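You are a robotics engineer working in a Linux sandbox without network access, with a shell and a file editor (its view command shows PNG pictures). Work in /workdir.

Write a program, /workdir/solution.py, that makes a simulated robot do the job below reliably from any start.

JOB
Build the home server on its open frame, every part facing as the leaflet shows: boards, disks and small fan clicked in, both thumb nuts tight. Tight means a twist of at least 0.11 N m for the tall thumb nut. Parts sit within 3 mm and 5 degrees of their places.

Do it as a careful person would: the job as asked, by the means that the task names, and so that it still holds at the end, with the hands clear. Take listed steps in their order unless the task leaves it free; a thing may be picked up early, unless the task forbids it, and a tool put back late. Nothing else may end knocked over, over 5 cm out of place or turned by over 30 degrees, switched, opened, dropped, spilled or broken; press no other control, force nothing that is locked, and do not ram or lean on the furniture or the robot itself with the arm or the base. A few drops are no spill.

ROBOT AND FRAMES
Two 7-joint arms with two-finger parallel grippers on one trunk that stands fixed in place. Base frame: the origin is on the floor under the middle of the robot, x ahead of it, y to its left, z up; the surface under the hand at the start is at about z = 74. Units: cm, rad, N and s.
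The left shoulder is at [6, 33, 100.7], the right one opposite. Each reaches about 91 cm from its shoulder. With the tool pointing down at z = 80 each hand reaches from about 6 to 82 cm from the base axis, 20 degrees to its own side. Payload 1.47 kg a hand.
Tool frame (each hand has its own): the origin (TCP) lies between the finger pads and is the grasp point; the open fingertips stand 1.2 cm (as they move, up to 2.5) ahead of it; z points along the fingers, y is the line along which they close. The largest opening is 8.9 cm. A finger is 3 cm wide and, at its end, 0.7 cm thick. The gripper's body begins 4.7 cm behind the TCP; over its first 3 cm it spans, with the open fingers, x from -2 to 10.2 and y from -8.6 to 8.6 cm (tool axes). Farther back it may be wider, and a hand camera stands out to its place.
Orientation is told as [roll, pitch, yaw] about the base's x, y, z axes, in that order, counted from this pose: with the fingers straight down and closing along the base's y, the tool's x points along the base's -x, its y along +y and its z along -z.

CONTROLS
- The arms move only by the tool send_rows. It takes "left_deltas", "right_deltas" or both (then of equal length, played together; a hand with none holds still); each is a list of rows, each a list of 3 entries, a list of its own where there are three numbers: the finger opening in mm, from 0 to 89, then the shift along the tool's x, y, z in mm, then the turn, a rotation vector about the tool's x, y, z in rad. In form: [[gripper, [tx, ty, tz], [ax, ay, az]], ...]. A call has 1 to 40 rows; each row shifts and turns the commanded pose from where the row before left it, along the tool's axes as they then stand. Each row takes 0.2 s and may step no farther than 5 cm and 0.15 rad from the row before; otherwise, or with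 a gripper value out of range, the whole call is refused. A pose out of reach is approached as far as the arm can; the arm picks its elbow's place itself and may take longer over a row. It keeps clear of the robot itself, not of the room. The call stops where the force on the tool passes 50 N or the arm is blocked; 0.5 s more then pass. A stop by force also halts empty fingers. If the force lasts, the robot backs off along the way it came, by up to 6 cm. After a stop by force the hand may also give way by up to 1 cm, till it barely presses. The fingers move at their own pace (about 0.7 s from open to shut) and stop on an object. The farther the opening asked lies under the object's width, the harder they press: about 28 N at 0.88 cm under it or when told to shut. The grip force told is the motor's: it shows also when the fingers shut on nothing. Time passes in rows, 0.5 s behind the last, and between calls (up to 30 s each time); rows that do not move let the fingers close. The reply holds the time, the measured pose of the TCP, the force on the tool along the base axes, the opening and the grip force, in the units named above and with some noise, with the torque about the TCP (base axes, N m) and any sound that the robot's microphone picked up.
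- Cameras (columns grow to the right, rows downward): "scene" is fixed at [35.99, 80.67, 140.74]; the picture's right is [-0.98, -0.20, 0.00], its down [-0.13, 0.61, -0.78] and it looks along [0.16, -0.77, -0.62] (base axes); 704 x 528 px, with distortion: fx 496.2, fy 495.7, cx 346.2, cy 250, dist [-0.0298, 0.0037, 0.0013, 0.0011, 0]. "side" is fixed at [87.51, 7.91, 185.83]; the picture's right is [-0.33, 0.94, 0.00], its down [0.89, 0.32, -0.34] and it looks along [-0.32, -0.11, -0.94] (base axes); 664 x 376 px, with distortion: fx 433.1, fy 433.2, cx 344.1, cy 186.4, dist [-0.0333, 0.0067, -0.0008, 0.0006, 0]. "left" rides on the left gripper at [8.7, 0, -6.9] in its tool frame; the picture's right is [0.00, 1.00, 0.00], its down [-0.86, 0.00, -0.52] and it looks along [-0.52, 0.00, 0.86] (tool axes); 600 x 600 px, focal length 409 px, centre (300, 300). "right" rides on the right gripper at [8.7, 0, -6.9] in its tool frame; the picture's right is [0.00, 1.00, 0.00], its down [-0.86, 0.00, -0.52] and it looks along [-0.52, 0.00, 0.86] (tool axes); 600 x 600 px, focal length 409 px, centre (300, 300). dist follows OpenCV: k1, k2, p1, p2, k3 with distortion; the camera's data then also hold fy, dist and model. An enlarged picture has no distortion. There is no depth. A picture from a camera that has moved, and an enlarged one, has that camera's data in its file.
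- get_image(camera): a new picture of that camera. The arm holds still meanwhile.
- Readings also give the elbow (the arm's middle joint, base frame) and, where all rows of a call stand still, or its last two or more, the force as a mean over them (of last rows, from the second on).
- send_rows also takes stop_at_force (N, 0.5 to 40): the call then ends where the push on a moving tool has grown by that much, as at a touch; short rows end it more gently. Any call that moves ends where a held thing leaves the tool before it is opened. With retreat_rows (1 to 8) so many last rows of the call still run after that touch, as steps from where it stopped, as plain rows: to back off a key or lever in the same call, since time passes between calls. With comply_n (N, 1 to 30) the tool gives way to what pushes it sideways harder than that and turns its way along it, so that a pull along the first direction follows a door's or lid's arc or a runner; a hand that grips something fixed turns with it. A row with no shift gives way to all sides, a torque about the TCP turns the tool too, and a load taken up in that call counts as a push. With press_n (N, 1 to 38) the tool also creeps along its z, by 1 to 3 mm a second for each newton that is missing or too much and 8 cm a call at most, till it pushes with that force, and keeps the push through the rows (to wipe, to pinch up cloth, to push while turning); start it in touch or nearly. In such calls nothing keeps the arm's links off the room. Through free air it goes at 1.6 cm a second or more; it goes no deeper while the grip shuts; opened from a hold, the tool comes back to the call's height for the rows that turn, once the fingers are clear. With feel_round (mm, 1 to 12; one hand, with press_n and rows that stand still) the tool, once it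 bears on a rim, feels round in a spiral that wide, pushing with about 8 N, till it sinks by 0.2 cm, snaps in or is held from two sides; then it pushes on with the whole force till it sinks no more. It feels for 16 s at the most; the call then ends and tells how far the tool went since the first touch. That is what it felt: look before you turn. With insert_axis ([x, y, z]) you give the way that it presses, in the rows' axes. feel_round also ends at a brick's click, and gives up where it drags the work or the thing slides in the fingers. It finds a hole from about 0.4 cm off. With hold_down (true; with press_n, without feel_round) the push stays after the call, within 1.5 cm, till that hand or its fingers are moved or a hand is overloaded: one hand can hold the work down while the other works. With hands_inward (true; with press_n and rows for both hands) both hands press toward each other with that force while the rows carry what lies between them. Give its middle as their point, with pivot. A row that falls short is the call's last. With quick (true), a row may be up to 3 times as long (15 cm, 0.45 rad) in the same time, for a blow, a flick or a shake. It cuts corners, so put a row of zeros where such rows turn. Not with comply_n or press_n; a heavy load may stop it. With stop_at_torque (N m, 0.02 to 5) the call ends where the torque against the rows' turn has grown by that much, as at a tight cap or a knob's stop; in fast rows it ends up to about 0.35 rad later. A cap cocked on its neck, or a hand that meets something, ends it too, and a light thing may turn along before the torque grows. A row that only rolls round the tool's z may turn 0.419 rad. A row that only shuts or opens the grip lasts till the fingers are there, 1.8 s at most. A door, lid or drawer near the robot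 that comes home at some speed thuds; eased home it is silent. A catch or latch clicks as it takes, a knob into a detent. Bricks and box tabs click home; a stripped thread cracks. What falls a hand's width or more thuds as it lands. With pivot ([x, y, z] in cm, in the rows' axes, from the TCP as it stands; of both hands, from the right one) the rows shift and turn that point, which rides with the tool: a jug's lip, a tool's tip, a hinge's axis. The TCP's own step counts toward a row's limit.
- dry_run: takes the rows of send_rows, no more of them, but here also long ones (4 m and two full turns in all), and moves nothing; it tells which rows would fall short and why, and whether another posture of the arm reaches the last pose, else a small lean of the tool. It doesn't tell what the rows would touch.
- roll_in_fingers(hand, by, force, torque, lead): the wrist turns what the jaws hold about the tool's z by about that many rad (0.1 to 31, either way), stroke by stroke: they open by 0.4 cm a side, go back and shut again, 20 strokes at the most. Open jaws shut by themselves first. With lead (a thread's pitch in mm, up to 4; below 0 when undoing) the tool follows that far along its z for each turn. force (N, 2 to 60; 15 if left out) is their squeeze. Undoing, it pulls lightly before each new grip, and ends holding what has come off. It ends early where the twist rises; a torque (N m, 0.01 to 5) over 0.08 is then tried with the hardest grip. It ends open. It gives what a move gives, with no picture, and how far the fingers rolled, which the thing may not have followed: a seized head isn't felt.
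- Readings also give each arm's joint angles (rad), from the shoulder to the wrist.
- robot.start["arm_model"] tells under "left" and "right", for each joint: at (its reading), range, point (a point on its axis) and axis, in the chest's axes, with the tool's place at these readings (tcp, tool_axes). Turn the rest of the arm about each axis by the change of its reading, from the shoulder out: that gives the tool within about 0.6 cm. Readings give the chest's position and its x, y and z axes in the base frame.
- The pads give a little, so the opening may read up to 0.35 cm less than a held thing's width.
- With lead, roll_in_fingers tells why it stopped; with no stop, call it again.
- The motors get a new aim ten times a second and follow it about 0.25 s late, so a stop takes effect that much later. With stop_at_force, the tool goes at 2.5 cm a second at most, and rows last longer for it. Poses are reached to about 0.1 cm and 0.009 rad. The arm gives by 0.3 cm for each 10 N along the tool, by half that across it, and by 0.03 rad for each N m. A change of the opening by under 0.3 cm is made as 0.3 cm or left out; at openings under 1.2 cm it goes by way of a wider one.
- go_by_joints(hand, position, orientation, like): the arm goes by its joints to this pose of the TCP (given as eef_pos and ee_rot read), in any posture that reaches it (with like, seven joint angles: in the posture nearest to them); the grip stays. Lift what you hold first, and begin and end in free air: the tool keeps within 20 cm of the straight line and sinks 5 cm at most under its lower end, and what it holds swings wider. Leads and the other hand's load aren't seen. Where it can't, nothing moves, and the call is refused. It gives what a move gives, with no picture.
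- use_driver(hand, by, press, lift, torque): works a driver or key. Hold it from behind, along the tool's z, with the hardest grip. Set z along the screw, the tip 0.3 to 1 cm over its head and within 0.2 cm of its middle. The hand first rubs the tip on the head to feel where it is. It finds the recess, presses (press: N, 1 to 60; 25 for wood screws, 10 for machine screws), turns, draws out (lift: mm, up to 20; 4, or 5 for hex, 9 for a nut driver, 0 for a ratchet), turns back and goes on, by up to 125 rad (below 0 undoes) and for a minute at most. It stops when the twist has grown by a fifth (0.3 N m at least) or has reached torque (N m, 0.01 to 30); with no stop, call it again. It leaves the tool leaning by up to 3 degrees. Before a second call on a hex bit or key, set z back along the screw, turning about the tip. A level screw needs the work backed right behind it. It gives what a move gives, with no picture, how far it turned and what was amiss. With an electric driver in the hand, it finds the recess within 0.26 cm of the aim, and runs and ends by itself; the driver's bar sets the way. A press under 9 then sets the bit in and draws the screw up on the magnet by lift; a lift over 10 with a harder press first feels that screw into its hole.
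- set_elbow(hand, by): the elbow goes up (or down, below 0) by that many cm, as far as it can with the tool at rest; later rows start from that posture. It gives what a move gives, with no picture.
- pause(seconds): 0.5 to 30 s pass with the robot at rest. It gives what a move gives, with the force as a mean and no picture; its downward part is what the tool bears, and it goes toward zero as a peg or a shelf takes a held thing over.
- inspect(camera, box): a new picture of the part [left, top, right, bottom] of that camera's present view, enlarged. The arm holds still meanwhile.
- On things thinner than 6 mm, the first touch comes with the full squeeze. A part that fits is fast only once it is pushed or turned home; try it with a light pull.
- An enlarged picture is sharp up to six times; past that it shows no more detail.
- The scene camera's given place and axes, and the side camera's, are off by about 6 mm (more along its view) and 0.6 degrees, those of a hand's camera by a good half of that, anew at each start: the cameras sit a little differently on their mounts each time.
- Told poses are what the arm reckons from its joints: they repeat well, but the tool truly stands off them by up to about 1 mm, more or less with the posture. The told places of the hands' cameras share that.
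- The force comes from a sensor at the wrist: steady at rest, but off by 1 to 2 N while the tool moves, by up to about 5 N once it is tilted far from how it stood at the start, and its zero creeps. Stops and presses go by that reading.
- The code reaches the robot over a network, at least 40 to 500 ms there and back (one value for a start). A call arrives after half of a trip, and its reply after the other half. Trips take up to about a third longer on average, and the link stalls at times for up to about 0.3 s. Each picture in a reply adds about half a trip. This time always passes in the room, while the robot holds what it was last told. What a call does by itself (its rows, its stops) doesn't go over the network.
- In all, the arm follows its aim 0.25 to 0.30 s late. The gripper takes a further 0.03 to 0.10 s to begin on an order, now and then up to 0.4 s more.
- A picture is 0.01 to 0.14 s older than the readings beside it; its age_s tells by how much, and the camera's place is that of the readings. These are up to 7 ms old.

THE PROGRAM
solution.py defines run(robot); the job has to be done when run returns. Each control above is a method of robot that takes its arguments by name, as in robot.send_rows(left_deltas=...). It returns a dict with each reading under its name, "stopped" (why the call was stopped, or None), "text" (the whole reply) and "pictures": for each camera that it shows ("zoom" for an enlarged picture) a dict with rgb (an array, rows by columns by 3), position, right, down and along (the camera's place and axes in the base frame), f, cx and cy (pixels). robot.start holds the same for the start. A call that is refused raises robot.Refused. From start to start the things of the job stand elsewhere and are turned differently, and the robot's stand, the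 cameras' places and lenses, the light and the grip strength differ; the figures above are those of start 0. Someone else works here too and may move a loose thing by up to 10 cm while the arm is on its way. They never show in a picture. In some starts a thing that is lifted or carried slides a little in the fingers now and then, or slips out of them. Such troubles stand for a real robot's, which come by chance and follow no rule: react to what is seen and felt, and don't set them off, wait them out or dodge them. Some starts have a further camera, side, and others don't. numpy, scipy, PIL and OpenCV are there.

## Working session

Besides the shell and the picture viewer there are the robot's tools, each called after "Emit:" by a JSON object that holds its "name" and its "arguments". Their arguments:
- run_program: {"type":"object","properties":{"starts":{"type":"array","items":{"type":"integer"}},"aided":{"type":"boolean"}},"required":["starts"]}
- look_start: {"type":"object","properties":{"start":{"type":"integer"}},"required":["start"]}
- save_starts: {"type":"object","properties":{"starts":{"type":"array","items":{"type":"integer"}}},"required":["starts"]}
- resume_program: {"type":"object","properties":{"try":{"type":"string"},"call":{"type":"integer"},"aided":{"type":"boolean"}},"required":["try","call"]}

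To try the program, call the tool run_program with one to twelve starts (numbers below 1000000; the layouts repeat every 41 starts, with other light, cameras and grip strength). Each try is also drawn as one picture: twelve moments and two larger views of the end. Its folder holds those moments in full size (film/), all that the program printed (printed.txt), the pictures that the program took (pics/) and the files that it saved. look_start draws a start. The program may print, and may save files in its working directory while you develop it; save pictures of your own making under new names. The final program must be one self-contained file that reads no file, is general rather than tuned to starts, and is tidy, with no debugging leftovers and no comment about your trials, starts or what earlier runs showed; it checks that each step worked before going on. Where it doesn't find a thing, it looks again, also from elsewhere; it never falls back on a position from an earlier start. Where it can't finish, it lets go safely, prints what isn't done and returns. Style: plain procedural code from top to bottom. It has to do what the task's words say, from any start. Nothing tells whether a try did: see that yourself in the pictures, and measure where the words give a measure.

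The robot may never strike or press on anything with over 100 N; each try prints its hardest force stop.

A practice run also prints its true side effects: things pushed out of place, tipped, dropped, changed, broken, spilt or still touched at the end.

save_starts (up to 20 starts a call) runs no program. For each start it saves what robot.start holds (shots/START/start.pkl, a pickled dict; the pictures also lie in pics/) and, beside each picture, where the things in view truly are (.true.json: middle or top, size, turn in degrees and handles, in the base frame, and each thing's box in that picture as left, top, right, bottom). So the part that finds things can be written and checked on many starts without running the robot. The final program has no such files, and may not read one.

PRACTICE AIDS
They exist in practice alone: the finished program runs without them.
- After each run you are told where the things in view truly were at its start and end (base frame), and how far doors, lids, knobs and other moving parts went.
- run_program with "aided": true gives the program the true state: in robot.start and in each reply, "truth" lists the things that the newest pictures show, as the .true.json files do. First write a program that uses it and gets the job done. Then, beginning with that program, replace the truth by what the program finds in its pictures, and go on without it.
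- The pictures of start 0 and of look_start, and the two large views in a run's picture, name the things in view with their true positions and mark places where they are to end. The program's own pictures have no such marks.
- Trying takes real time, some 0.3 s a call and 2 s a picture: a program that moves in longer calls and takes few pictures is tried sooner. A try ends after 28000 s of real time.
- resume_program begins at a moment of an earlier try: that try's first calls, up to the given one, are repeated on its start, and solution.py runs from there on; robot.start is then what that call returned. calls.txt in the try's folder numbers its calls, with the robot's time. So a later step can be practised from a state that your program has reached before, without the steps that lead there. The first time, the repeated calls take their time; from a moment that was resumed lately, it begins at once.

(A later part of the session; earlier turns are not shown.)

```bash
cd /workdir && cat src/50_motion.py src/55_looking.py src/60_grips.py
```

```text
# ---------------------------------------------------------------- moving the arms

HANDS = ('left', 'right')
OPEN = 8.9
CEILING = TABLE + 10.5
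WATCHED = np.array([58.0, 5.0, TABLE + 10])


class Trouble(Exception):
    """A step did not go as it should."""


def shun(job, hand, T, why):
    """Gives up a tool pose, which the next plans are to keep away from."""
    job[hand]['shunned'].append(T)
    raise Trouble(why)


def other_hand(hand):
    return HANDS[hand == 'left']


def tool(job, hand):
    return job[hand]['tool']


def tool_is_at(job, hand, T):
    job[hand]['tool'] = T
    if job[hand]['held']:
        put_at(job[hand]['held'], T @ job[hand]['in hand'])


def joints_of(job, hand):
    return np.array(job['now'][hand + '_joint angles'])


def opening_of(job, hand):
    return job['now'][hand + '_gripper_width']


def force_on(job, hand):
    return np.array(job['now'][hand + '_wrist_force'])


def hear(job, reply):
    heard = ' '.join(line for line in reply['text'].lower().split('\n') if line.startswith('heard'))
    job['clicks'] += 'snap' in heard or 'click' in heard
    return reply


def take_in(job, reply):
    """Notes a reply's readings and sounds, and moves held things along with the hands."""
    job['now'].update(reply)
    hear(job, reply)
    for hand in HANDS:
        axes = Rotation.from_euler('xyz', reply[hand + '_ee_rot']).as_matrix() @ TOOL_DOWN
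        tool_is_at(job, hand, pose(reply[hand + '_eef_pos'], axes))
    for hand in HANDS:
        arm = job[hand]
        if arm['held'] and (opening_of(job, hand) < (arm['width'] + arm['asked']) / 2 or 'left the tool' in str(reply['stopped'])):
            kind, arm['held'] = arm['held']['kind'], None
            raise Trouble('the %s slipped out of the fingers' % kind)
    return reply


def hand_as_thing(job, hand, swell=0.0):
    return thing('hand', tool(job, hand), hand_shape(opening_of(job, hand), swell))


def obstacles(job, hand):
    """All that this hand, with what it holds, must keep clear of."""
    return without(job['things'], job[hand]['held']) + job['bounds'] + [hand_as_thing(job, other_hand(hand))]


def room_for(job, hand, poses, things):
    """The gap between the things and the hand with its load, for each pose."""
    arm, poses = job[hand], np.asarray(poses)
    gaps = clearance(hand_shape(opening_of(job, hand)), poses, things)
    if arm['held']:
        gaps = np.minimum(gaps, clearance(arm['held']['shape'], poses @ arm['in hand'], things))
    return gaps


def steps_between(start, goal, step):
    distance, angle = difference(start, goal)
    count = int(np.ceil(max(distance / step, angle / min(0.14, 0.04 * step + 0.02), 1e-6)))
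    return [blend(start, goal, (k + 1) / count) for k in range(count)]


def play(job, hand, poses, **options):
    """Sends one row for each pose, beginning where the tool is now."""
    before, rows = tool(job, hand), []
    for after in poses:
        change, before = inverse(before) @ after, after
        rows.append([10 * job[hand]['asked'], list(10 * change[:3, 3]), list(rotation_vector(change))])
    for first in range(0, len(rows), 40):
        reply = take_in(job, job['robot'].send_rows(**{hand + '_deltas': rows[first:first + 40]}, **options))
        if reply['stopped']:
            break
    return reply


def move(job, hand, *goals, step=3.0, **options):
    """Goes straight from goal to goal, by 'step' cm in each row."""
    poses = [tool(job, hand)]
    for goal in goals:
        poses += steps_between(poses[-1], goal, step)
    return play(job, hand, poses[1:], **options)


def set_fingers(job, hand, opening):
    if abs(opening - job[hand]['asked']) > 0.05:
        job[hand]['asked'] = float(np.clip(opening, 0, OPEN))
        play(job, hand, [tool(job, hand)])
    return opening_of(job, hand)


def swing(job, hand, goal, like):
    """Goes by the joints into this posture or, where the robot refuses that, by rows along the same way."""
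    angles = Rotation.from_matrix(goal[:3, :3] @ TOOL_DOWN).as_euler('xyz')
    try:
        return take_in(job, job['robot'].go_by_joints(hand=hand, position=list(goal[:3, 3]), orientation=list(angles),
                                                      like=list(like)))
    except job['robot'].Refused:
        return move(job, hand, *forward(job[hand]['model'], np.linspace(joints_of(job, hand), like, 8)[1:-1])[0], goal)


def lifted(job, hand, T, extra):
    """A pose over the given one from which the hand and its load pass over everything on the table."""
    arm = job[hand]
    points = corners(hand_shape(opening_of(job, hand)))
    if arm['held']:
        points = np.vstack([points, apply(arm['in hand'], corners(arm['held']['shape']))])
    T = raised(T, max(CEILING + extra - apply(T, points)[:, 2].min(), 0))
    inward = unit((arm['model']['points'][0] - T[:3, 3]) * [1, 1, 0])
    options = np.array([shift(*inward * distance) @ T for distance in (0, 1, 2, 3.5, 5, 8, 12, 18, -4, -8)])
    joints, reached = postures(arm['model'], options)
    best = np.argmax(reached & (room_for(job, hand, options, job['bounds']) > 1.5))
    return options[best], joints[best]


def route(job, hand, goal):
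    """Poses over the start and over the goal, and postures between them, such that the swing is clear
    and a held part stays over the table as far as it can."""
    model, here, share = job[hand]['model'], tool(job, hand), np.linspace(0, 1, 25)[:, None]
    cover = thing('cover', np.eye(4), shape(box('unknown', (job['table'][0] - 5, 200), 200, (0, CEILING - 1.5))))
    edge = min(job['table'][0] + 6, here[0, 3] - 1, goal[0, 3] - 1) if job[hand]['held'] else -np.inf
    best = (np.inf, None)
    for extra in (0, 3, 7, 12, 18):
        (leave, _), (arrive, last) = lifted(job, hand, here, extra), lifted(job, hand, goal, extra)
        first = postures(model, [leave], joints_of(job, hand))[0][0]
        for order, (rise, fold) in enumerate([(0, 0), (0.3, 0.24), (0.6, 0.48), (0.1, -0.2), (0.25, -0.2), (0.2, -0.5)]):
            joints = first + share * (last - first) + np.sin(np.pi * share) * [0, -rise, 0, fold, 0, fold / 4, 0]
            path = forward(model, joints)[0]
            cost = extra + 0.4 * order + 2 * max(edge - path[:, 0, 3].min(), 0) + min(strain(joints)[12], 5)
            if cost < best[0] and room_for(job, hand, path, obstacles(job, hand) + [cover]).min() > 0.3:
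                best = cost, (leave, joints[[8, 16, 24] if rise else [12, 24] if abs(last - first)[0] > 1 else [24]], arrive)
        if best[0] < extra + 3:
            break
    return best[1] or shun(job, hand, goal, 'there is no clear way for the %s arm' % hand)


def go(job, hand, goal):
    """Brings the tool to a pose in free air: straight if it is near, else over the things on the table."""
    arm, here = job[hand], tool(job, hand)
    near = np.abs(postures(arm['model'], [goal])[0][0] - joints_of(job, hand)).max() < 0.7
    if near and room_for(job, hand, steps_between(here, goal, 1.0), obstacles(job, hand)).min() > 1.0:
        reply = move(job, hand, goal)
    else:
        leave, joints, arrive = route(job, hand, goal)
        if difference(here, leave)[0] > 0.3:
            move(job, hand, leave)
        for T, like in zip([*forward(arm['model'], joints)[0][:-1], arrive], joints):
            reply = swing(job, hand, T, like)
        if difference(arrive, goal)[0] > 0.3:
            reply = move(job, hand, goal)
    if difference(tool(job, hand), goal)[0] > 1.5:
        shun(job, hand, goal, 'the %s arm did not get through (%s)' % (hand, reply['stopped']))


def resting_place(job, hand):
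    """The tool pose of a folded arm, whose camera watches the middle of the table from beside its shoulder."""
    sight = WATCHED - job[hand]['model']['points'][0] - [12, 9 if hand == 'left' else -9, 16]
    return aimed(job, hand, WATCHED, np.linalg.norm(sight), np.arctan2(sight[1], sight[0]), np.arccos(-unit(sight)[2]))


def park(job, hand):
    """Folds an empty arm up, out of the other's way."""
    if not job[hand]['held'] and difference(tool(job, hand), resting_place(job, hand))[0] > 2:
        go(job, hand, resting_place(job, hand))
        set_fingers(job, hand, OPEN)


def travel(job, hand, goal):
    park(job, other_hand(hand))
    go(job, hand, goal)


# ---------------------------------------------------------------- looking with the hand cameras

PICTURE_SIZE = 600
CAMERA_SLANT = 0.543


def camera_pose(told):
    axes = Rotation.from_matrix(np.column_stack([told['right'], told['down'], told['along']]))
    return pose(told['position'], axes.as_matrix())


def make_view(job, told, hand):
    """A picture with its camera's pose, and the hands that may hide parts of it."""
    tool_is_at(job, hand, camera_pose(told) @ inverse(job[hand]['camera']))
    hands = [hand_as_thing(job, each, 0.3) for each in HANDS]
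    return dict(T=camera_pose(told) @ job[hand]['mount'], f=told['f'], centre=np.array([told['cx'], told['cy']]),
                hand=hand, hands=hands, rgb=told['rgb'], log=np.log(told['rgb'].astype(np.float32) + 8))


def picture(job, hand, points=None, border=1.5):
    """A hand camera's picture, enlarged to show these points with a border (cm) round them."""
    if points is None:
        return make_view(job, hear(job, job['robot'].get_image(camera=hand))['pictures'][hand], hand)
    lens = dict(job[hand]['lens'], T=tool(job, hand) @ job[hand]['camera'] @ job[hand]['mount'])
    pixels, depth = project(lens, points)
    rim = (border * lens['f'] / depth)[:, None]
    low, high = np.clip([(pixels - rim).min(0), (pixels + rim).max(0)], 0, PICTURE_SIZE)
    size = int(np.clip((high - low).max(), 110, PICTURE_SIZE))
    left, top = np.clip((low + high - size) / 2, 0, PICTURE_SIZE - size).astype(int).tolist()
    reply = hear(job, job['robot'].inspect(camera=hand, box=[left, top, left + size, top + size]))
    return make_view(job, reply['pictures']['zoom'], hand)


def aimed(job, hand, target, distance, heading, slant):
    """The tool pose whose camera looks at the target, slanting from the vertical toward the heading."""
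    T = turn(0, 0, heading) @ turn(0, CAMERA_SLANT - slant, 0) @ pose(axes=TOOL_DOWN)
    return pose(target - apply(T @ job[hand]['camera'], [0, 0, distance])) @ T


def vantages(job, hand, target, distance):
    """Headings from which a hand can look at the target, with the tool pose for each."""
    found = {}
    for slant in (0.55, 0.3, 0.8, 0.05):
        headings = [heading for heading in range(0, 360, 30) if heading not in found]
        poses = [aimed(job, hand, target, distance, np.radians(heading), slant) for heading in headings]
        if poses:
            joints, reached = postures(job[hand]['model'], poses)
            reached &= (joints[:, 3] > 0.8) & (room_for(job, hand, poses, obstacles(job, hand)) > 2.5)
            found.update({heading: T for heading, T, good in zip(headings, poses, reached) if good})
    return found


def calibrate(job, hand, item, views):
    """Finds how the camera really sits on a hand, from its pictures of one thing taken from all round."""
    about, so_far = pose(middle_of(item)), np.zeros(12)
    spread = [0.35] * 3 + [0.007] * 3 + [1.5, 1.5, 1e-4, 1e-5, 1e-5, 0.1]
    for reach in (1.6, 1.2, 0.9, 0.6, 0.4, 0.3, 0.2, 0.2):
        lines = [(view, outline(view, item, job['things'])) for view in views]
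        lines = [(view, line) for view, line in lines if len(line['points']) >= 4]
        offsets, strengths = [np.vstack(part) for part in zip(*[find_edges(view, line, reach) for view, line in lines])]
        rows = np.vstack([np.hstack([-motion_rows(line, view['T']), motion_rows(line, about)]) for view, line in lines])
        grain = np.concatenate([0.6 / line['scale'] + 0.008 for _, line in lines])
        step = solve_edges(rows, offsets, strengths, grain, reach, spread, so_far)
        so_far += step
        item['T'] = pose_change(step[6:], about) @ item['T']
        change = pose_change(step[:6], np.eye(4))
        job[hand]['mount'] = job[hand]['mount'] @ change
        for view in views:
            view['T'] = view['T'] @ change


# ---------------------------------------------------------------- ways to hold a part

# For each part, the boxes that may be gripped: x, y and z range, the axes along which the fingers
# may close, how deep they reach, the most they may lean (degrees), and a cost.
GRIP_PLACES = {
    'board': [((-8.5, -6.1), (-4.45, 6.75), (0.16, 3.35), 'x', 2.4, 30, 0)],
    'processor': [((-1.95, 1.95), (-1.95, 1.95), (0, 0.7), 'xy', 0.42, 0, 0),
                  ((-1.95, 1.95), (-1.95, 1.95), (0, 0.7), 'xy', 0.42, 30, 4)],
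    'memory': [((-0.35, 0.35), (-6.65, 6.65), (0.6, 3.4), 'x', 1.4, 45, 0),
               ((-0.35, 0.35), (-6.65, 6.65), (0, 3.4), 'z', 0.6, 15, 1)],
    'cooler': [((-2.78, 2.78), (-2.55, 2.55), (0.8, 3.55), 'x', 1.9, 45, 0),
               ((-2.78, 2.78), (-2.55, 2.55), (0.8, 3.2), 'y', 1.4, 45, 0.5),
               ((-2.78, 2.78), (-2.55, 2.55), (0, 3.3), 'z', 2.0, 45, 2)],
    'nut': [((-0.82, 0.82), (-0.82, 0.82), (2.8, 4.2), 'x', 1.5, 45, 0),
            ((-0.82, 0.82), (-0.82, 0.82), (0, 4.2), 'z', 1.35, 60, 2)],
    'small fan': [((-2.5, 2.5), (-2.5, 2.5), (0, 1.4), 'xy', 0.9, 30, 0)],
    'card': [((-1.8, 2.4), (-0.62, 0.62), (2.2, 5.6), 'y', 2.0, 60, 0),
             ((-4.0, 4.0), (-0.62, 0.62), (0, 5.6), 'z', 1.1, 60, 0)],
    'disk': [((-0.35, 0.35), (-5.0, 5.0), (0, 7.0), 'x', 2.2, 45, 0),
             ((-0.35, 0.35), (-5.0, 5.0), (0, 7.0), 'z', 0.6, 15, 1)],
    'power supply': [((-2.0, 2.0), (-7.5, 7.5), (0, 8.15), 'x', 3.4, 60, 0),
                     ((-2.0, 2.0), (-7.5, 7.5), (0, 8.15), 'z', 3.0, 45, 1)],
    'large fan': [((-4.0, 4.0), (-1.25, 1.25), (0, 8.0), 'y', 2.6, 45, 0),
                  ((-4.0, 4.0), (-1.25, 1.25), (0, 8.0), 'xz', 2.6, 45, 0.2)],
    'frame': [((x, x + 1.1), (7.7, 10.9), (PLATE, 3.4), 'xy', 1.8, 45, 0) for x in (-14.35, -6.75, -4.35, 3.25)]
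    + [((11.4, 16.2), (y, y + 1.5), (PLATE, 2.4), 'x', 1.2, 45, 0) for y in (-10.4, 3.9)],
}
FINGER_HALF = 1.6
HEAVY = ('board', 'power supply')


def loose(width):
    """The opening with which the fingers come and go."""
    return min(width + 0.9, OPEN)


def variants(kind):
    """The turns about its upright axis that leave a part as it was."""
    count = SYMMETRY.get(kind, 1)
    return [turn(0, 0, 2 * np.pi * k / count) for k in range(count)]


def tool_at_tip(tip, closing, down, lean, opening):
    """The tool pose whose fingers lean about their closing axis and reach down as far as 'tip'."""
    side = np.cross(closing, down)
    along = np.cos(lean) * down + np.sin(lean) * side
    aside = np.clip(lean / 0.78, -1, 1) * np.cos(lean) * side - abs(np.sin(lean)) * down
    return pose(tip + FINGER_HALF * aside - fingertip(opening) * along,
                np.column_stack([np.cross(closing, along), closing, along]))


def square_grips(kind):
    """Grips with the pads flat on a part: tool pose in the part's axes, width, way down and cost."""
    for *ranges, axes, depth, most, cost in GRIP_PLACES[kind]:
        middle, size = np.mean(ranges, 1), np.ptp(ranges, axis=1)
        for closing, down, flip, sign, deep in itertools.product(axes, range(3), (1, -1), (1, -1), (1, 0.66)):
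            closing = 'xyz'.index(closing)
            if down == closing or (deep < 1 and depth * deep < 0.85) or (deep < 1 and kind == 'nut'):
                continue
            free, way = 3 - closing - down, sign * np.eye(3)[down]
            count = int(max(size[free] / 2 - 0.8, 0) // 1.2)
            for offset, lean in itertools.product(range(-count, count + 1), range(-most, most + 1, 15)):
                tip = middle + way * (min(depth, size[down] - 0.2) * deep - size[down] / 2) + 1.2 * offset * np.eye(3)[free]
                lever = (tip - SHAPES[kind]['middle'])[free] / (1.7 if kind in HEAVY else 4.0)
                yield dict(T=tool_at_tip(tip, flip * np.eye(3)[closing], way, np.radians(lean), size[closing]),
                           width=size[closing], down=way, cost=cost + (lean / 60) ** 2 + lever ** 2 + 1 - deep)


def tipping_grips():
    """Grips across the top of a power supply that stands too far off for a square one: it tips into them."""
    for tilt, flip, offset in itertools.product(np.radians(np.r_[-42:0:6, 6:43:6]), (1, -1), (0, -1.5, 1.5, -3, 3)):
        along, closing = np.array([np.sin(tilt), 0, -np.cos(tilt)]), np.array([np.cos(tilt), 0, np.sin(tilt)])
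        width = (4.0 + 2.6 * abs(np.sin(tilt))) / np.cos(tilt)
        tip = np.sign(tilt) * (np.array([2.0, 0, 0]) - closing * width / 2) + [0, offset, 8.15] + 2.6 * along
        tipped = dict(T=tool_at_tip(np.array([0, offset, 5.6]), [flip, 0, 0], -UP, 0, 4.0), width=4.0)
        yield dict(T=tool_at_tip(tip, flip * closing, along, 0, width), width=width, down=-UP, then=tipped,
                   cost=5 + (tilt / 0.3) ** 2 + abs(offset))


def grips_on(kind):
    """All ways to hold a part in which the open hand is clear of it."""
    found, itself = list(square_grips(kind)), [thing(kind, np.eye(4))]
    for width in {grip['width'] for grip in found}:
        same = [grip for grip in found if grip['width'] == width]
        for opening in (width + 0.25, loose(width)):
            for grip, gap in zip(same, clearance(hand_shape(opening), [grip['T'] for grip in same], itself)):
                grip['cost'] += 0 if gap > 0.03 else np.inf
    found = [grip for grip in found if np.isfinite(grip['cost'])]
    if kind == 'nut':
        return [dict(grip, T=spin @ grip['T'], down=apply(spin, grip['down'])) for grip in found for spin in variants(kind)[:6]]
    return found + list(tipping_grips() if kind == 'power supply' else [])


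def askew_grips(kind, grips):
    """These grips turned about one fingertip, also less deep, for a part that leans on something."""
    found = []
    for grip, angle, less in itertools.product(grips, np.radians([-25, -17, -9, 0, 9, 17, 25]), (0, 0.2)):
        edge = np.array([0, np.sign(angle) * grip['width'] / 2, fingertip(grip['width'])])
        T = grip['T'] @ shift(*edge - less * UP) @ turn(-angle, 0, 0) @ shift(*-edge)
        if as_held(grip) is grip and clearance(hand_shape(loose(grip['width'])), T, [thing(kind)])[0] > 0.03:
            found.append(dict(grip, T=T, cost=3 * grip['cost'] + (angle / 0.45) ** 2 + 8 * less))
    return found


def as_held(grip):
    return grip.get('then', grip)


def hover_over(T):
    return backed(T, 3.0) @ shift(0, 0, -4.0)


def pose_costs(job, hand, poses, widths, things):
    """What it costs a hand to come down to each pose and leave it again; infinite where it cannot."""
    model, wrists = job[hand]['model'], poses[:, :3, 3] - 25 * poses[:, :3, 2]
    costs = np.where(wrists[:, 2] > TABLE + 13, (np.arccos(np.clip(-poses[:, 2, 2], -1, 1)) / 0.9) ** 2, np.inf)
    costs[np.linalg.norm(wrists - model['points'][0], axis=1) > 80] = np.inf
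    apart = np.linalg.norm((np.array([poses[:, :3, 3], wrists]) - resting_place(job, other_hand(hand))[:3, 3])[..., :2], axis=2)
    costs += np.where(apart.min(0) > 18, (np.maximum(32 - apart.min(0), 0) / 6) ** 2, np.inf)
    for T in job[hand]['shunned']:
        costs += 4 * (np.linalg.norm(poses[:, :3, 3] - T[:3, 3], axis=1) < 12) * (poses[:, :3, 2] @ T[:3, 2] > 0.9)
    for path in (poses, raised(poses, 8.0), hover_over(poses)):
        alive = np.flatnonzero(np.isfinite(costs))
        if len(alive):
            joints, reached = postures(model, path[alive])
            costs[alive] += np.where(reached, strain(joints), np.inf)
    for width in set(widths):
        for path, opening, heed in [(poses, width, 0.5), (poses, loose(width), 1), (backed(poses, 1.5), loose(width), 0.5),
                                    (backed(poses, 3.0), loose(width), 0.5), (hover_over(poses), loose(width), 0.5)]:
            alive, form = np.flatnonzero(np.isfinite(costs) & (widths == width)), hand_shape(opening)
            gaps = clearance(form, path[alive], things + job['bounds'][1:], 0.8)
            clear = (gaps > 0.02) & (clearance(form, path[alive], job['bounds'][:1], 0.8) > 0.02)
            costs[alive] += np.where(clear, heed * 2 * (0.8 - gaps) ** 2, np.inf)
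    return costs
```

```bash
cd /workdir && cat src/65_planning.py src/70_seats.py src/80_survey.py
```

```text
# ---------------------------------------------------------------- planning a part's way

REGRIP = 3.0
ON_FACE, ON_BACK, UPRIGHT = turn(np.pi / 2, 0, 0), turn(-np.pi / 2, 0, 0), np.eye(4)
ON_LEFT, ON_RIGHT, UPSIDE_DOWN = turn(0, -np.pi / 2, 0), turn(0, np.pi / 2, 0), turn(np.pi, 0, 0)
ALL_SIDES = [UPRIGHT, ON_FACE, ON_BACK, ON_LEFT, ON_RIGHT, UPSIDE_DOWN]

# How a part stands on the table so that the next grip can take it to its seat, and how else it may rest.
STANDS = {'card': [ON_LEFT], 'memory': [], 'disk': []}
RESTS = {'card': [ON_FACE, ON_BACK], 'memory': [ON_LEFT, ON_RIGHT], 'disk': [ON_LEFT, ON_RIGHT], 'board': [UPRIGHT],
         'nut': [UPRIGHT, ON_FACE], 'processor': [UPRIGHT, UPSIDE_DOWN], 'small fan': [UPRIGHT, UPSIDE_DOWN]}

# A way is a cost and its legs. A leg is a hand, its grip and the pose to which it brings the part.
NO_WAY = (np.inf, [])


def cheapest(*ways):
    return min([NO_WAY, *ways], key=lambda way: way[0])


def cost_table(job, hand, item, poses, grips, slope=0.3):
    """The cost of holding a part with each grip (columns) at each of its poses (rows).
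    'slope' is how far from level the fingers may close."""
    if not len(poses) or not grips:
        return np.full((len(poses), len(grips)), np.inf)
    tools = np.asarray(poses)[:, None] @ np.array([grip['T'] for grip in grips])
    usable = np.abs(tools[..., 2, 1]) < slope
    widths = np.broadcast_to([grip['width'] for grip in grips], usable.shape)
    costs = np.full(usable.shape, np.inf)
    costs[usable] = pose_costs(job, hand, tools[usable], widths[usable], without(job['things'], item))
    return costs


def shortlist(grips, costs, each=2):
    """The cheapest few usable grips for each direction of the hand, with their costs."""
    chosen, counts = [], {}
    for index in np.argsort(costs)[:np.isfinite(costs).sum()]:
        key = tuple(np.round(grips[index]['T'][:3, 1:3].ravel(), 1) + 0)
        counts[key] = counts.get(key, 0) + 1
        if counts[key] <= each:
            chosen.append(index)
    return [grips[index] for index in chosen], costs[chosen]


def fit_for_seat(item, grip):
    """A nut has to be held along its axis to be turned."""
    return item['kind'] != 'nut' or grip['T'][2, 2] < -0.998


def comes_down(grip, up):
    """Whether a grip comes from above on a part that has this side up."""
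    return up @ grip['down'] < -0.45


def ways_to_take(job, item, askew=False):
    """For each hand, the grips that come down on a part as it lies, and their costs."""
    grips = [grip for grip in job['grips'][item['kind']] if comes_down(grip, item['T'][2, :3])]
    grips = askew_grips(item['kind'], grips) if askew else grips
    return {hand: (grips, cost_table(job, hand, item, [item['T']], grips, 0.75)[0] + [grip['cost'] for grip in grips])
            for hand in HANDS}


def ways_to_bring(job, item, poses, grips):
    """For each hand, these grips and their costs at each of the poses."""
    grips = [grip for grip in grips if as_held(grip) is grip]
    return {hand: (grips, cost_table(job, hand, item, poses, grips) + [grip['cost'] for grip in grips]) for hand in HANDS}


def spots(job, item, rests):
    """Poses on the bare table, within easy reach, in which a part can be put down in one of these ways."""
    (rows, columns), others = table_area(job), without(job['things'], item)
    room = cv2.distanceTransform(np.uint8(job['bare']), cv2.DIST_L2, 5) * CELL
    places = np.stack(np.meshgrid(rows, columns, [0], indexing='ij'), 3)[::8, ::8].reshape(-1, 3)
    free = np.minimum(room[::8, ::8].ravel(), clearance(shape(box('unknown', 0.1, 0.1, (TABLE + 0.1, TABLE + 9))),
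                                                        [pose(place) for place in places], others, 9))
    reach = np.array([np.linalg.norm((places - job[hand]['model']['points'][0])[:, :2], axis=1) for hand in HANDS])
    merit, found = np.where(free > 3, free, -99) - 0.3 * np.maximum(np.abs(reach - 55) - 8, 0).sum(0), []
    for _ in range(9):
        place = places[merit.argmax()]
        merit[np.linalg.norm(places - place, axis=1) < 9] = -999
        for rest, yaw in itertools.product(rests, range(0, 360, 30)):
            T = pose(place) @ turn(0, 0, np.radians(yaw)) @ resting(item['kind'], rest)
            cells = (apply(T, corners(item['shape']))[:, :2] - [rows[0], columns[0]]) / CELL
            if room[tuple(np.clip(cells, 0, np.array(room.shape) - 1).astype(int).T)].min() > 1.0:
                found.append(T)
    gaps = clearance(item['shape'], found, others)
    return [T for T, gap in zip(found, gaps) if gap > 1.5]


def carries(job, item, takes, poses, onward=0.0, slope=0.3):
    """The cheapest way for one hand to bring a part to one of the poses, with the cost of going on from there."""
    ways, onward = [], np.broadcast_to(onward, len(poses))
    poses, onward = [T for T, cost in zip(poses, onward) if np.isfinite(cost)], onward[np.isfinite(onward)]
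    for hand, (grips, costs) in takes.items():
        table = cost_table(job, hand, item, poses, [as_held(grip) for grip in grips], slope) + costs + onward[:, None]
        ways += [(cost, [(hand, grip, T)]) for T, row in zip(poses, table) for grip, cost in zip(grips, row)]
    return cheapest(*ways)


def onward_costs(job, item, stands, bringings, count):
    """For each pose on the table, the least cost of carrying the part on from there, with so many of the best grips."""
    least, stands = np.full(len(stands), np.inf), np.reshape(stands, (-1, 4, 4))
    for up, (hand, (grips, table)) in itertools.product(np.unique(stands[:, 2, :3].round(), axis=0), bringings.items()):
        alike = stands[:, 2, :3] @ up > 0.9
        few, costs = shortlist(grips, np.where([comes_down(grip, up) for grip in grips], table.min(0, initial=np.inf), np.inf), 1)
        table = cost_table(job, hand, item, stands[alike], few[:count]) + costs[:count]
        least[alike] = np.minimum(least[alike], table.min(1, initial=np.inf))
    return least


def meeting(job, item, giver, giving, taking):
    """The cost and the pose in mid-air at which two hands best hold a part with these grips."""
    inward = [0, -1, 0] if giver == 'left' else [0, 1, 0]
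    facing = pose(axes=Rotation.align_vectors([inward], [giving['T'][:3, 2] - taking['T'][:3, 2]])[0].as_matrix())
    poses = [shift(job['table'][0] + ahead, y, TABLE + 17) @ turn(0, roll, 0) @ facing @ shift(*-item['shape']['middle'])
             for ahead in (9, 17) for y in (-10, 0, 10) for roll in np.radians(range(0, 360, 20))]
    costs = (cost_table(job, giver, item, poses, [giving], 2) + cost_table(job, other_hand(giver), item, poses, [taking], 2))[:, 0]
    return costs.min(), poses[costs.argmin()]


def hand_overs(job, item, takes, seatings, goals):
    """The cheapest way in which one hand picks a part up and the other takes it from there to its seat."""
    ways = []
    for giver in HANDS:
        taker, pairs = other_hand(giver), []
        grips, table = seatings[taker]
        for index in np.flatnonzero(np.isfinite(table.min(0))):
            taking, (givings, costs) = grips[index], shortlist(*takes[giver], 12)
            there = [thing('hand', taking['T'] @ shift(0, 0, -back), hand_shape(loose(taking['width']))) for back in (0, 3, 7)]
            for giving, cost in zip(givings, costs):
                if as_held(giving) is giving and giving['T'][:3, 2] @ taking['T'][:3, 2] < 0.3:
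                    pairs.append((cost + table[:, index].min(), giving, taking, there, goals[table[:, index].argmin()]))
        clear = []
        for cost, giving, taking, there, goal in sorted(pairs, key=lambda pair: pair[0])[:1500]:
            gap = clearance(hand_shape(loose(giving['width'])), [giving['T'], giving['T'] @ shift(0, 0, -3)], there, 2.0).min()
            if gap > 0.3:
                clear.append((cost + 2 * (2.0 - gap), giving, taking, goal))
        for cost, giving, taking, goal in sorted(clear, key=lambda pair: pair[0])[:10]:
            extra, T = meeting(job, item, giver, giving, taking)
            ways.append((cost + extra, [(giver, giving, T), (taker, taking, goal)]))
    return cheapest(*ways)


def way_aside(job, item, askew=False):
    """The cheapest way to put a part, with the same side up, in a handy place."""
    few = {hand: shortlist(*each) for hand, each in ways_to_take(job, item, askew).items()}
    return carries(job, item, few, spots(job, item, [pose(axes=item['T'][:3, :3])]), slope=0.75)


def plan(job, item, goals, regrip):
    """The legs of the best next carry of a part toward one of the goals: straight there, to a stand on the table
    (at the cost 'regrip'), from hand to hand, or else to a handier place, where it rests or falls flat.
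    There are no legs if the part cannot be gripped."""
    takes, kind = ways_to_take(job, item), item['kind']
    way = carries(job, item, {hand: shortlist(grips, np.where([fit_for_seat(item, grip) for grip in grips], costs, np.inf), 8)
                              for hand, (grips, costs) in takes.items()}, goals)
    if way[0] > regrip + 0.5 or not way[1]:
        few, stands = {hand: shortlist(*each) for hand, each in takes.items()}, spots(job, item, STANDS.get(kind, [UPRIGHT]))
        seatings = ways_to_bring(job, item, goals, [grip for grip in job['grips'][kind] if fit_for_seat(item, grip)])
        onward = onward_costs(job, item, stands, seatings, 12)
        way = cheapest(way, carries(job, item, few, stands, regrip + onward))
        if not way[1] and kind not in ('nut', 'card'):
            way = hand_overs(job, item, takes, seatings, goals)
        if not way[1]:
            rests, best = spots(job, item, RESTS.get(kind, ALL_SIDES)), [stands[k] for k in np.argsort(onward)[:8]]
            onward = onward_costs(job, item, rests, ways_to_bring(job, item, best, job['grips'][kind]), 16)
            way = carries(job, item, few, rests, np.minimum(onward, 20) + [6 * (1 - T[2, 2]) for T in rests])
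    for askew in (False, True):
        way = way if way[1] else way_aside(job, item, askew)
    note('plan', kind, round(way[0], 1), *[(h, g['T'][:3, 2], g['T'][:3, 3], round(float(g['width']), 1), T[:3, 3], T[2, :3]) for h, g, T in way[1]]) #D
    return way[1]


# ---------------------------------------------------------------- the leaflet's steps

def on_board(x, y, z):
    return tuple(np.add(BOARD_AT, (x, y, z)))


# Each step: the part, its places on the frame, how far it slides in, the height over its place from which on
# it must be caught on a rim, and where to press it till it clicks.
STEPS = [('board', [BOARD_AT], 0.7, 0.45, (1.7, -1.4, 0.16)),
         ('processor', [on_board(-0.8, 2.2, 0.62)], 0.3, 0.14, None),
         ('memory', [on_board(4.7, 1.2, 0.26), on_board(7.1, 1.2, 0.26)], 0.6, 0.42, (0, 0, 3.4)),
         ('cooler', [on_board(-0.8, 2.2, 1.16)], 1.4, 0.45, None),
         ('nut', [on_board(*stud, 1.94) for stud in STUDS], 1.2, 0.75, None),
         ('small fan', [on_board(-0.8, 2.2, 4.36)], 0.4, 0.5, (0, 0, 1.4)),
         ('card', [on_board(-1.5, -6.6, 0.26)], 0.6, 0.4, (0, 0, 5.6)),
         ('disk', [(6.0, -2.5, PLATE), (8.8, -2.5, PLATE)], 2.2, 0.5, (0, 0, 7.0)),
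         ('power supply', [(13.8, -2.5, PLATE)], 1.6, 0.3, None),
         ('large fan', [(-10.0, 9.3, PLATE), (0.0, 9.3, PLATE)], 2.6, 0.3, None)]


def leaflet_steps():
    return [dict(kind=kind, seat=shift(*place), slide=slide, rim=rim, point=point)
            for kind, places, slide, rim, point in STEPS for place in places]


def goals_of(job, step):
    """The poses in which a part sits rightly in its seat."""
    return [job['frame']['T'] @ step['seat'] @ spin for spin in variants(step['kind'])]


def nearest_goal(job, item, step):
    return min(goals_of(job, step), key=lambda T: difference(item['T'], T)[1])


def is_seated(job, item, step, slack=0.33):
    goal = nearest_goal(job, item, step)
    angle = np.arccos(min(item['T'][2, 2], 1)) if item['kind'] == 'nut' else difference(item['T'], goal)[1]
    return np.linalg.norm(middle_of(item) - apply(goal, item['shape']['middle'])) < slack and angle < slack / 4


# ---------------------------------------------------------------- taking stock

# Each hand's views of its half of the table: target (x, y), heading, slant (degrees) and distance.
SURVEY = [((64, 10), 180, 10, 48), ((80, 36), 170, 2, 47), ((58, 50), 130, 22, 48), ((56, 50), 40, 32, 54),
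          ((58, 10), 0, 28, 52)]
LEVEL, UNEVEN = [1, 1, 1e-4, 1e-5, 1e-5, 0.15], [1.5, 1.5, 0.5, 0.1, 0.1, 0.15]
FOUND, SURE = 0.34, 0.65

# The loose things in the order in which they are searched for, and how each is laid out: turn and height of its foot.
STOCK = ['board', 'holder', 'memory', 'memory', 'disk', 'disk', 'power supply', 'large fan', 'large fan', 'cooler',
         'small fan', 'card', 'processor', 'nut', 'nut']
LAID_OUT = {'board': [(UPRIGHT, 0.7)], 'memory': [(UPRIGHT, 0.6)], 'disk': [(UPRIGHT, 0.6)], 'processor': [(UPRIGHT, 1.0)],
            'card': [(ON_FACE, -0.2), (ON_BACK, -0.2), (UPRIGHT, 0.6)], 'nut': [(ON_FACE, 0), (UPRIGHT, 0)]}
THIN = ('memory', 'disk')
HOLDER_SLOTS = {'memory': (-8.4, -4.2, 4.2, 8.4), 'disk': (-8.4, -4.2, 4.2, 8.4), 'card': (0,)}


def set_bounds(job, front, right, left):
    """The table, and the walls that may stand close to its ends."""
    job['table'] = (front, right, left)
    solids = [box('unknown', (front, 200), (right, left), (0, TABLE)),
              box('unknown', (-50, 200), (right - 50, right - 9), (0, 250)),
              box('unknown', (-50, 200), (left + 9, left + 50), (0, 250))]
    job['bounds'] = [thing('room', own_shape=shape(each)) for each in solids]


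def begin(robot):
    job = dict(robot=robot, now={}, things=[], clicks=0, grips={kind: grips_on(kind) for kind in GRIP_PLACES},
               frame=thing('frame'), loose=[thing(kind) for kind in STOCK])
    for hand in HANDS:
        job[hand] = dict(model=arm_model(robot.start, hand), held=None, asked=OPEN, mount=np.eye(4), shunned=[])
    take_in(job, robot.start)
    for hand in HANDS:
        told = robot.start['pictures'][hand]
        job[hand].update(camera=inverse(tool(job, hand)) @ camera_pose(told),
                         lens=dict(f=told['f'], centre=np.array([told['cx'], told['cy']])))
    set_bounds(job, 25, -55, 65)
    return job


def survey_views(job, aside=0.0):
    """Pictures of the whole table from high up, with the headings turned aside by this angle."""
    views = []
    for hand, side in zip(HANDS, (1, -1)):
        for (x, y), heading, slant, distance in SURVEY:
            T = aimed(job, hand, np.array([x, side * y, TABLE]), distance, side * np.radians(heading) + aside, np.radians(slant))
            if postures(job[hand]['model'], [T])[1][0] and room_for(job, hand, [T], job['bounds'])[0] > 1.5:
                travel(job, hand, T)
                views.append(picture(job, hand))
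    return views


def views_round(job, hand, target, distance):
    """Pictures of one place from about four sides."""
    toward = (job[hand]['model']['points'][0] - target) * [1, 1, 0]
    places = vantages(job, hand, target + unit(toward) * max(np.linalg.norm(toward) - 56, 0), distance)
    views = []
    for T in sorted(places.values(), key=lambda T: postures(job[hand]['model'], [T])[0][0, 6])[1::max(len(places) // 4, 1)]:
        travel(job, hand, T)
        take_in(job, job['robot'].pause(seconds=0.5))
        views.append(picture(job, hand))
    return views


def nearer_hand(job, point):
    return min(HANDS, key=lambda hand: np.linalg.norm(job[hand]['model']['points'][0] - point))


def toward_shoulder(job, point):
    """The level way from a point to the nearer shoulder."""
    return (job[nearer_hand(job, point)]['model']['points'][0] - point) * [1, 1, 0]


def table_area(job):
    front, right, left = job['table']
    return np.arange(front - 6, front + 66, CELL), np.arange(right - 3, left + 3, CELL)


def find_table(job, views):
    area = np.arange(10, 115, CELL), np.arange(-90, 100, CELL)
    bare = evidence(views, area, TABLE, 0) > 0.4
    rows, columns = np.flatnonzero(bare.sum(1) > 60), np.flatnonzero(bare.sum(0) > 40)
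    if len(rows) and len(columns):
        set_bounds(job, area[0][rows[0]], *area[1][columns[[0, -1]]])


def find_leaflet(job, views):
    """The leaflet's stand is in the arms' way, so it joins the bounds."""
    (rows, columns), foot, spread = table_area(job), thing('leaflet foot'), [2, 2, 0.4, 0.02, 0.02, 0.15]
    rough = guesses(views, (rows[90:], columns[60:-60]), foot, resting('leaflet foot', turn(-0.53, 0, 0), TABLE + 0.5),
                    3, np.arange(-126, -50, 4))
    score, T = best_match(foot, [T for _, T in rough], views, job['things'], spread)
    if score > FOUND:
        leaflet = thing('leaflet', T)
        fit(leaflet, views, job['things'], spread, reaches=(2.0, 1.2, 0.7))
        leaflet['shape'] = SHAPES['leaflet stand']
        job['bounds'].append(leaflet)
        job['things'].append(leaflet)


def rough_poses(job, item, views, rests):
    """Where a thing seems to be, if it rests in one of these ways (turn and height of its foot) or in the holder."""
    kind, (rows, columns) = item['kind'], table_area(job)
    rough = sum((guesses(views, (rows[12:], columns), item, resting(kind, R, TABLE + foot), 3) for R, foot in rests), [])
    rough = [T for _, T in sorted(rough, key=lambda guess: -guess[0])[:min(3 + len(rests), 24)]]
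    return rough + [holder['T'] @ shift(x, 0, 0.6) @ turn(0, 0, np.pi / 2 * way * (kind == 'card'))
                    for holder in job['things'] if holder['kind'] == 'holder'
                    for x in HOLDER_SLOTS.get(kind, ()) for way in ((1, -1) if kind == 'card' else (1,))]


def accept(job, item, views, score, T):
    """Adds a thing to the known ones if the views show it well enough at this pose."""
    note('found' if score > FOUND else 'MISSED', item['kind'], round(score, 2), told_pose(copy_at(item, T)), item['uneven']) #D
    if score > FOUND:
        put_at(item, T)
        job['things'] += group_of(item)
        for view in views:
            explain(view, item)


def locate(job, item, views, poses):
    accept(job, item, views, *best_match(item, poses, views, job['things'], UNEVEN if item['uneven'] else LEVEL))


def locate_fallen(job, item, views):
    """Searches for a part that may lie on any side, on top of other things, leaning on them or in its seat."""
    kind, things, before = item['kind'], job['things'], item['T']
    rests = LAID_OUT.get(kind, []) + list(itertools.product(RESTS.get(kind, ALL_SIDES), (0, PLATE, 1.8, 3.5, 6.0)))
    slants = itertools.product([turn(0, 0.7, 0), turn(0, 2.4, 0)] if kind in THIN else [], (PLATE, 3.0))
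    touching = clearance(item['shape'], before, things + job['bounds'][:1])[0] < 0.2
    poses = [before if touching else settled(item, before, things), job['frame']['T'] @ item['seat']]
    poses += rough_poses(job, item, views, rests + list(slants))
    level = best_match(item, [T for T in poses if np.abs(T[2, :3]).max() > 0.999], views, things, LEVEL)
    askew = best_match(item, poses, views, things, UNEVEN)
    if max(level[0], askew[0]) < SURE:
        places = [before] + [place @ resting(kind) for place in strange_places(views, table_area(job), things)]
        askew = best_match(item, sum((tumbled(item, T, things, 2.0) for T in places), [askew[1]]), views, things, UNEVEN)
        for angle in (0.6, 0.3):
            note('   round', round(askew[0], 2), told_pose(copy_at(item, askew[1]))) #D
            askew = best_match(item, [askew[1]] + tumbled(item, askew[1], things, angle), views, things, UNEVEN)
    margin = 0.06 * (difference(level[1], askew[1])[0] < 5)
    item['uneven'] = kind in ('board', 'card') or bool(askew[0] > level[0] + margin)
    alike = [best_match(item, [T], views, things, UNEVEN if item['uneven'] else LEVEL)
             for T in look_alikes(item, (askew if item['uneven'] else level)[1])]
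    note('   level %.2f askew %.2f' % (level[0], askew[0]), np.round([each[0] for each in alike], 2)) #D
    accept(job, item, views, *max(alike, key=lambda each: each[0] - np.dot(difference(each[1], before), (0.002, 0.008))))


def find_things(job, views, items, suspect=None):
    """Finds these things anew: where they were, else anywhere on the table, else wherever they may have fallen.
    Those that were known and do not show this time are still kept clear of."""
    known = [item for item in without(items, suspect) if among(item, job['things'])]
    job['things'] = without(job['things'], *sum(map(group_of, items), []))
    for view in views:
        study(view, job['things'])
    job['bare'] = evidence(views, table_area(job), TABLE, 0) > 0.3
    for item in known:
        locate(job, item, views, [item['T']])
    for item in without(items, suspect, *job['things']):
        locate(job, item, views, rough_poses(job, item, views, LAID_OUT.get(item['kind'], [(UPRIGHT, 0)])))
    job['things'] += sum(map(group_of, without(known, *job['things'])), [])
    if suspect:
        locate_fallen(job, suspect, views)


def look_again(job, suspect=None, aside=0.0):
    """Surveys the table anew, and looks closely round the place where a suspect part was last."""
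    views = survey_views(job, aside)
    if suspect and suspect['T'][2, 3] > TABLE - 10:
        place = np.r_[middle_of(suspect)[:2], TABLE + 2]
        job['things'] = without(job['things'], suspect)
        views += views_round(job, nearer_hand(job, place), place, 30)
    keep_views(job, views, suspect) #D
    find_things(job, views, [job['frame']] + job['loose'], suspect)


def take_stock(job):
    """Finds the table, the frame and all parts, and calibrates the hand cameras on the frame."""
    for hand in HANDS:
        move(job, hand, pose(job[hand]['model']['points'][0] * [1, 1.2, 1] + [33, 0, 6], tool(job, hand)[:3, :3]), step=4.5)
    views, frame = [], job['frame']
    for aside in (0, 0.4, -0.4):
        if not among(frame, job['things']):
            views += survey_views(job, aside)
            for view in views:
                study(view, [])
            find_table(job, views)
            find_things(job, views, [frame])
    if not among(frame, job['things']):
        raise Trouble('the frame is not to be seen')
    find_leaflet(job, views)
    for hand in HANDS[::-1]:
        own = [view for view in views if view['hand'] == hand]
        calibrate(job, hand, frame, own + views_round(job, hand, middle_of(frame), 24))
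        note('mount', hand, job[hand]['mount'][:3, 3], rotation_vector(job[hand]['mount']) * 1000, told_pose(frame)) #D
    keep_views(job, views, None) #D
    find_things(job, views, job['loose'])
```

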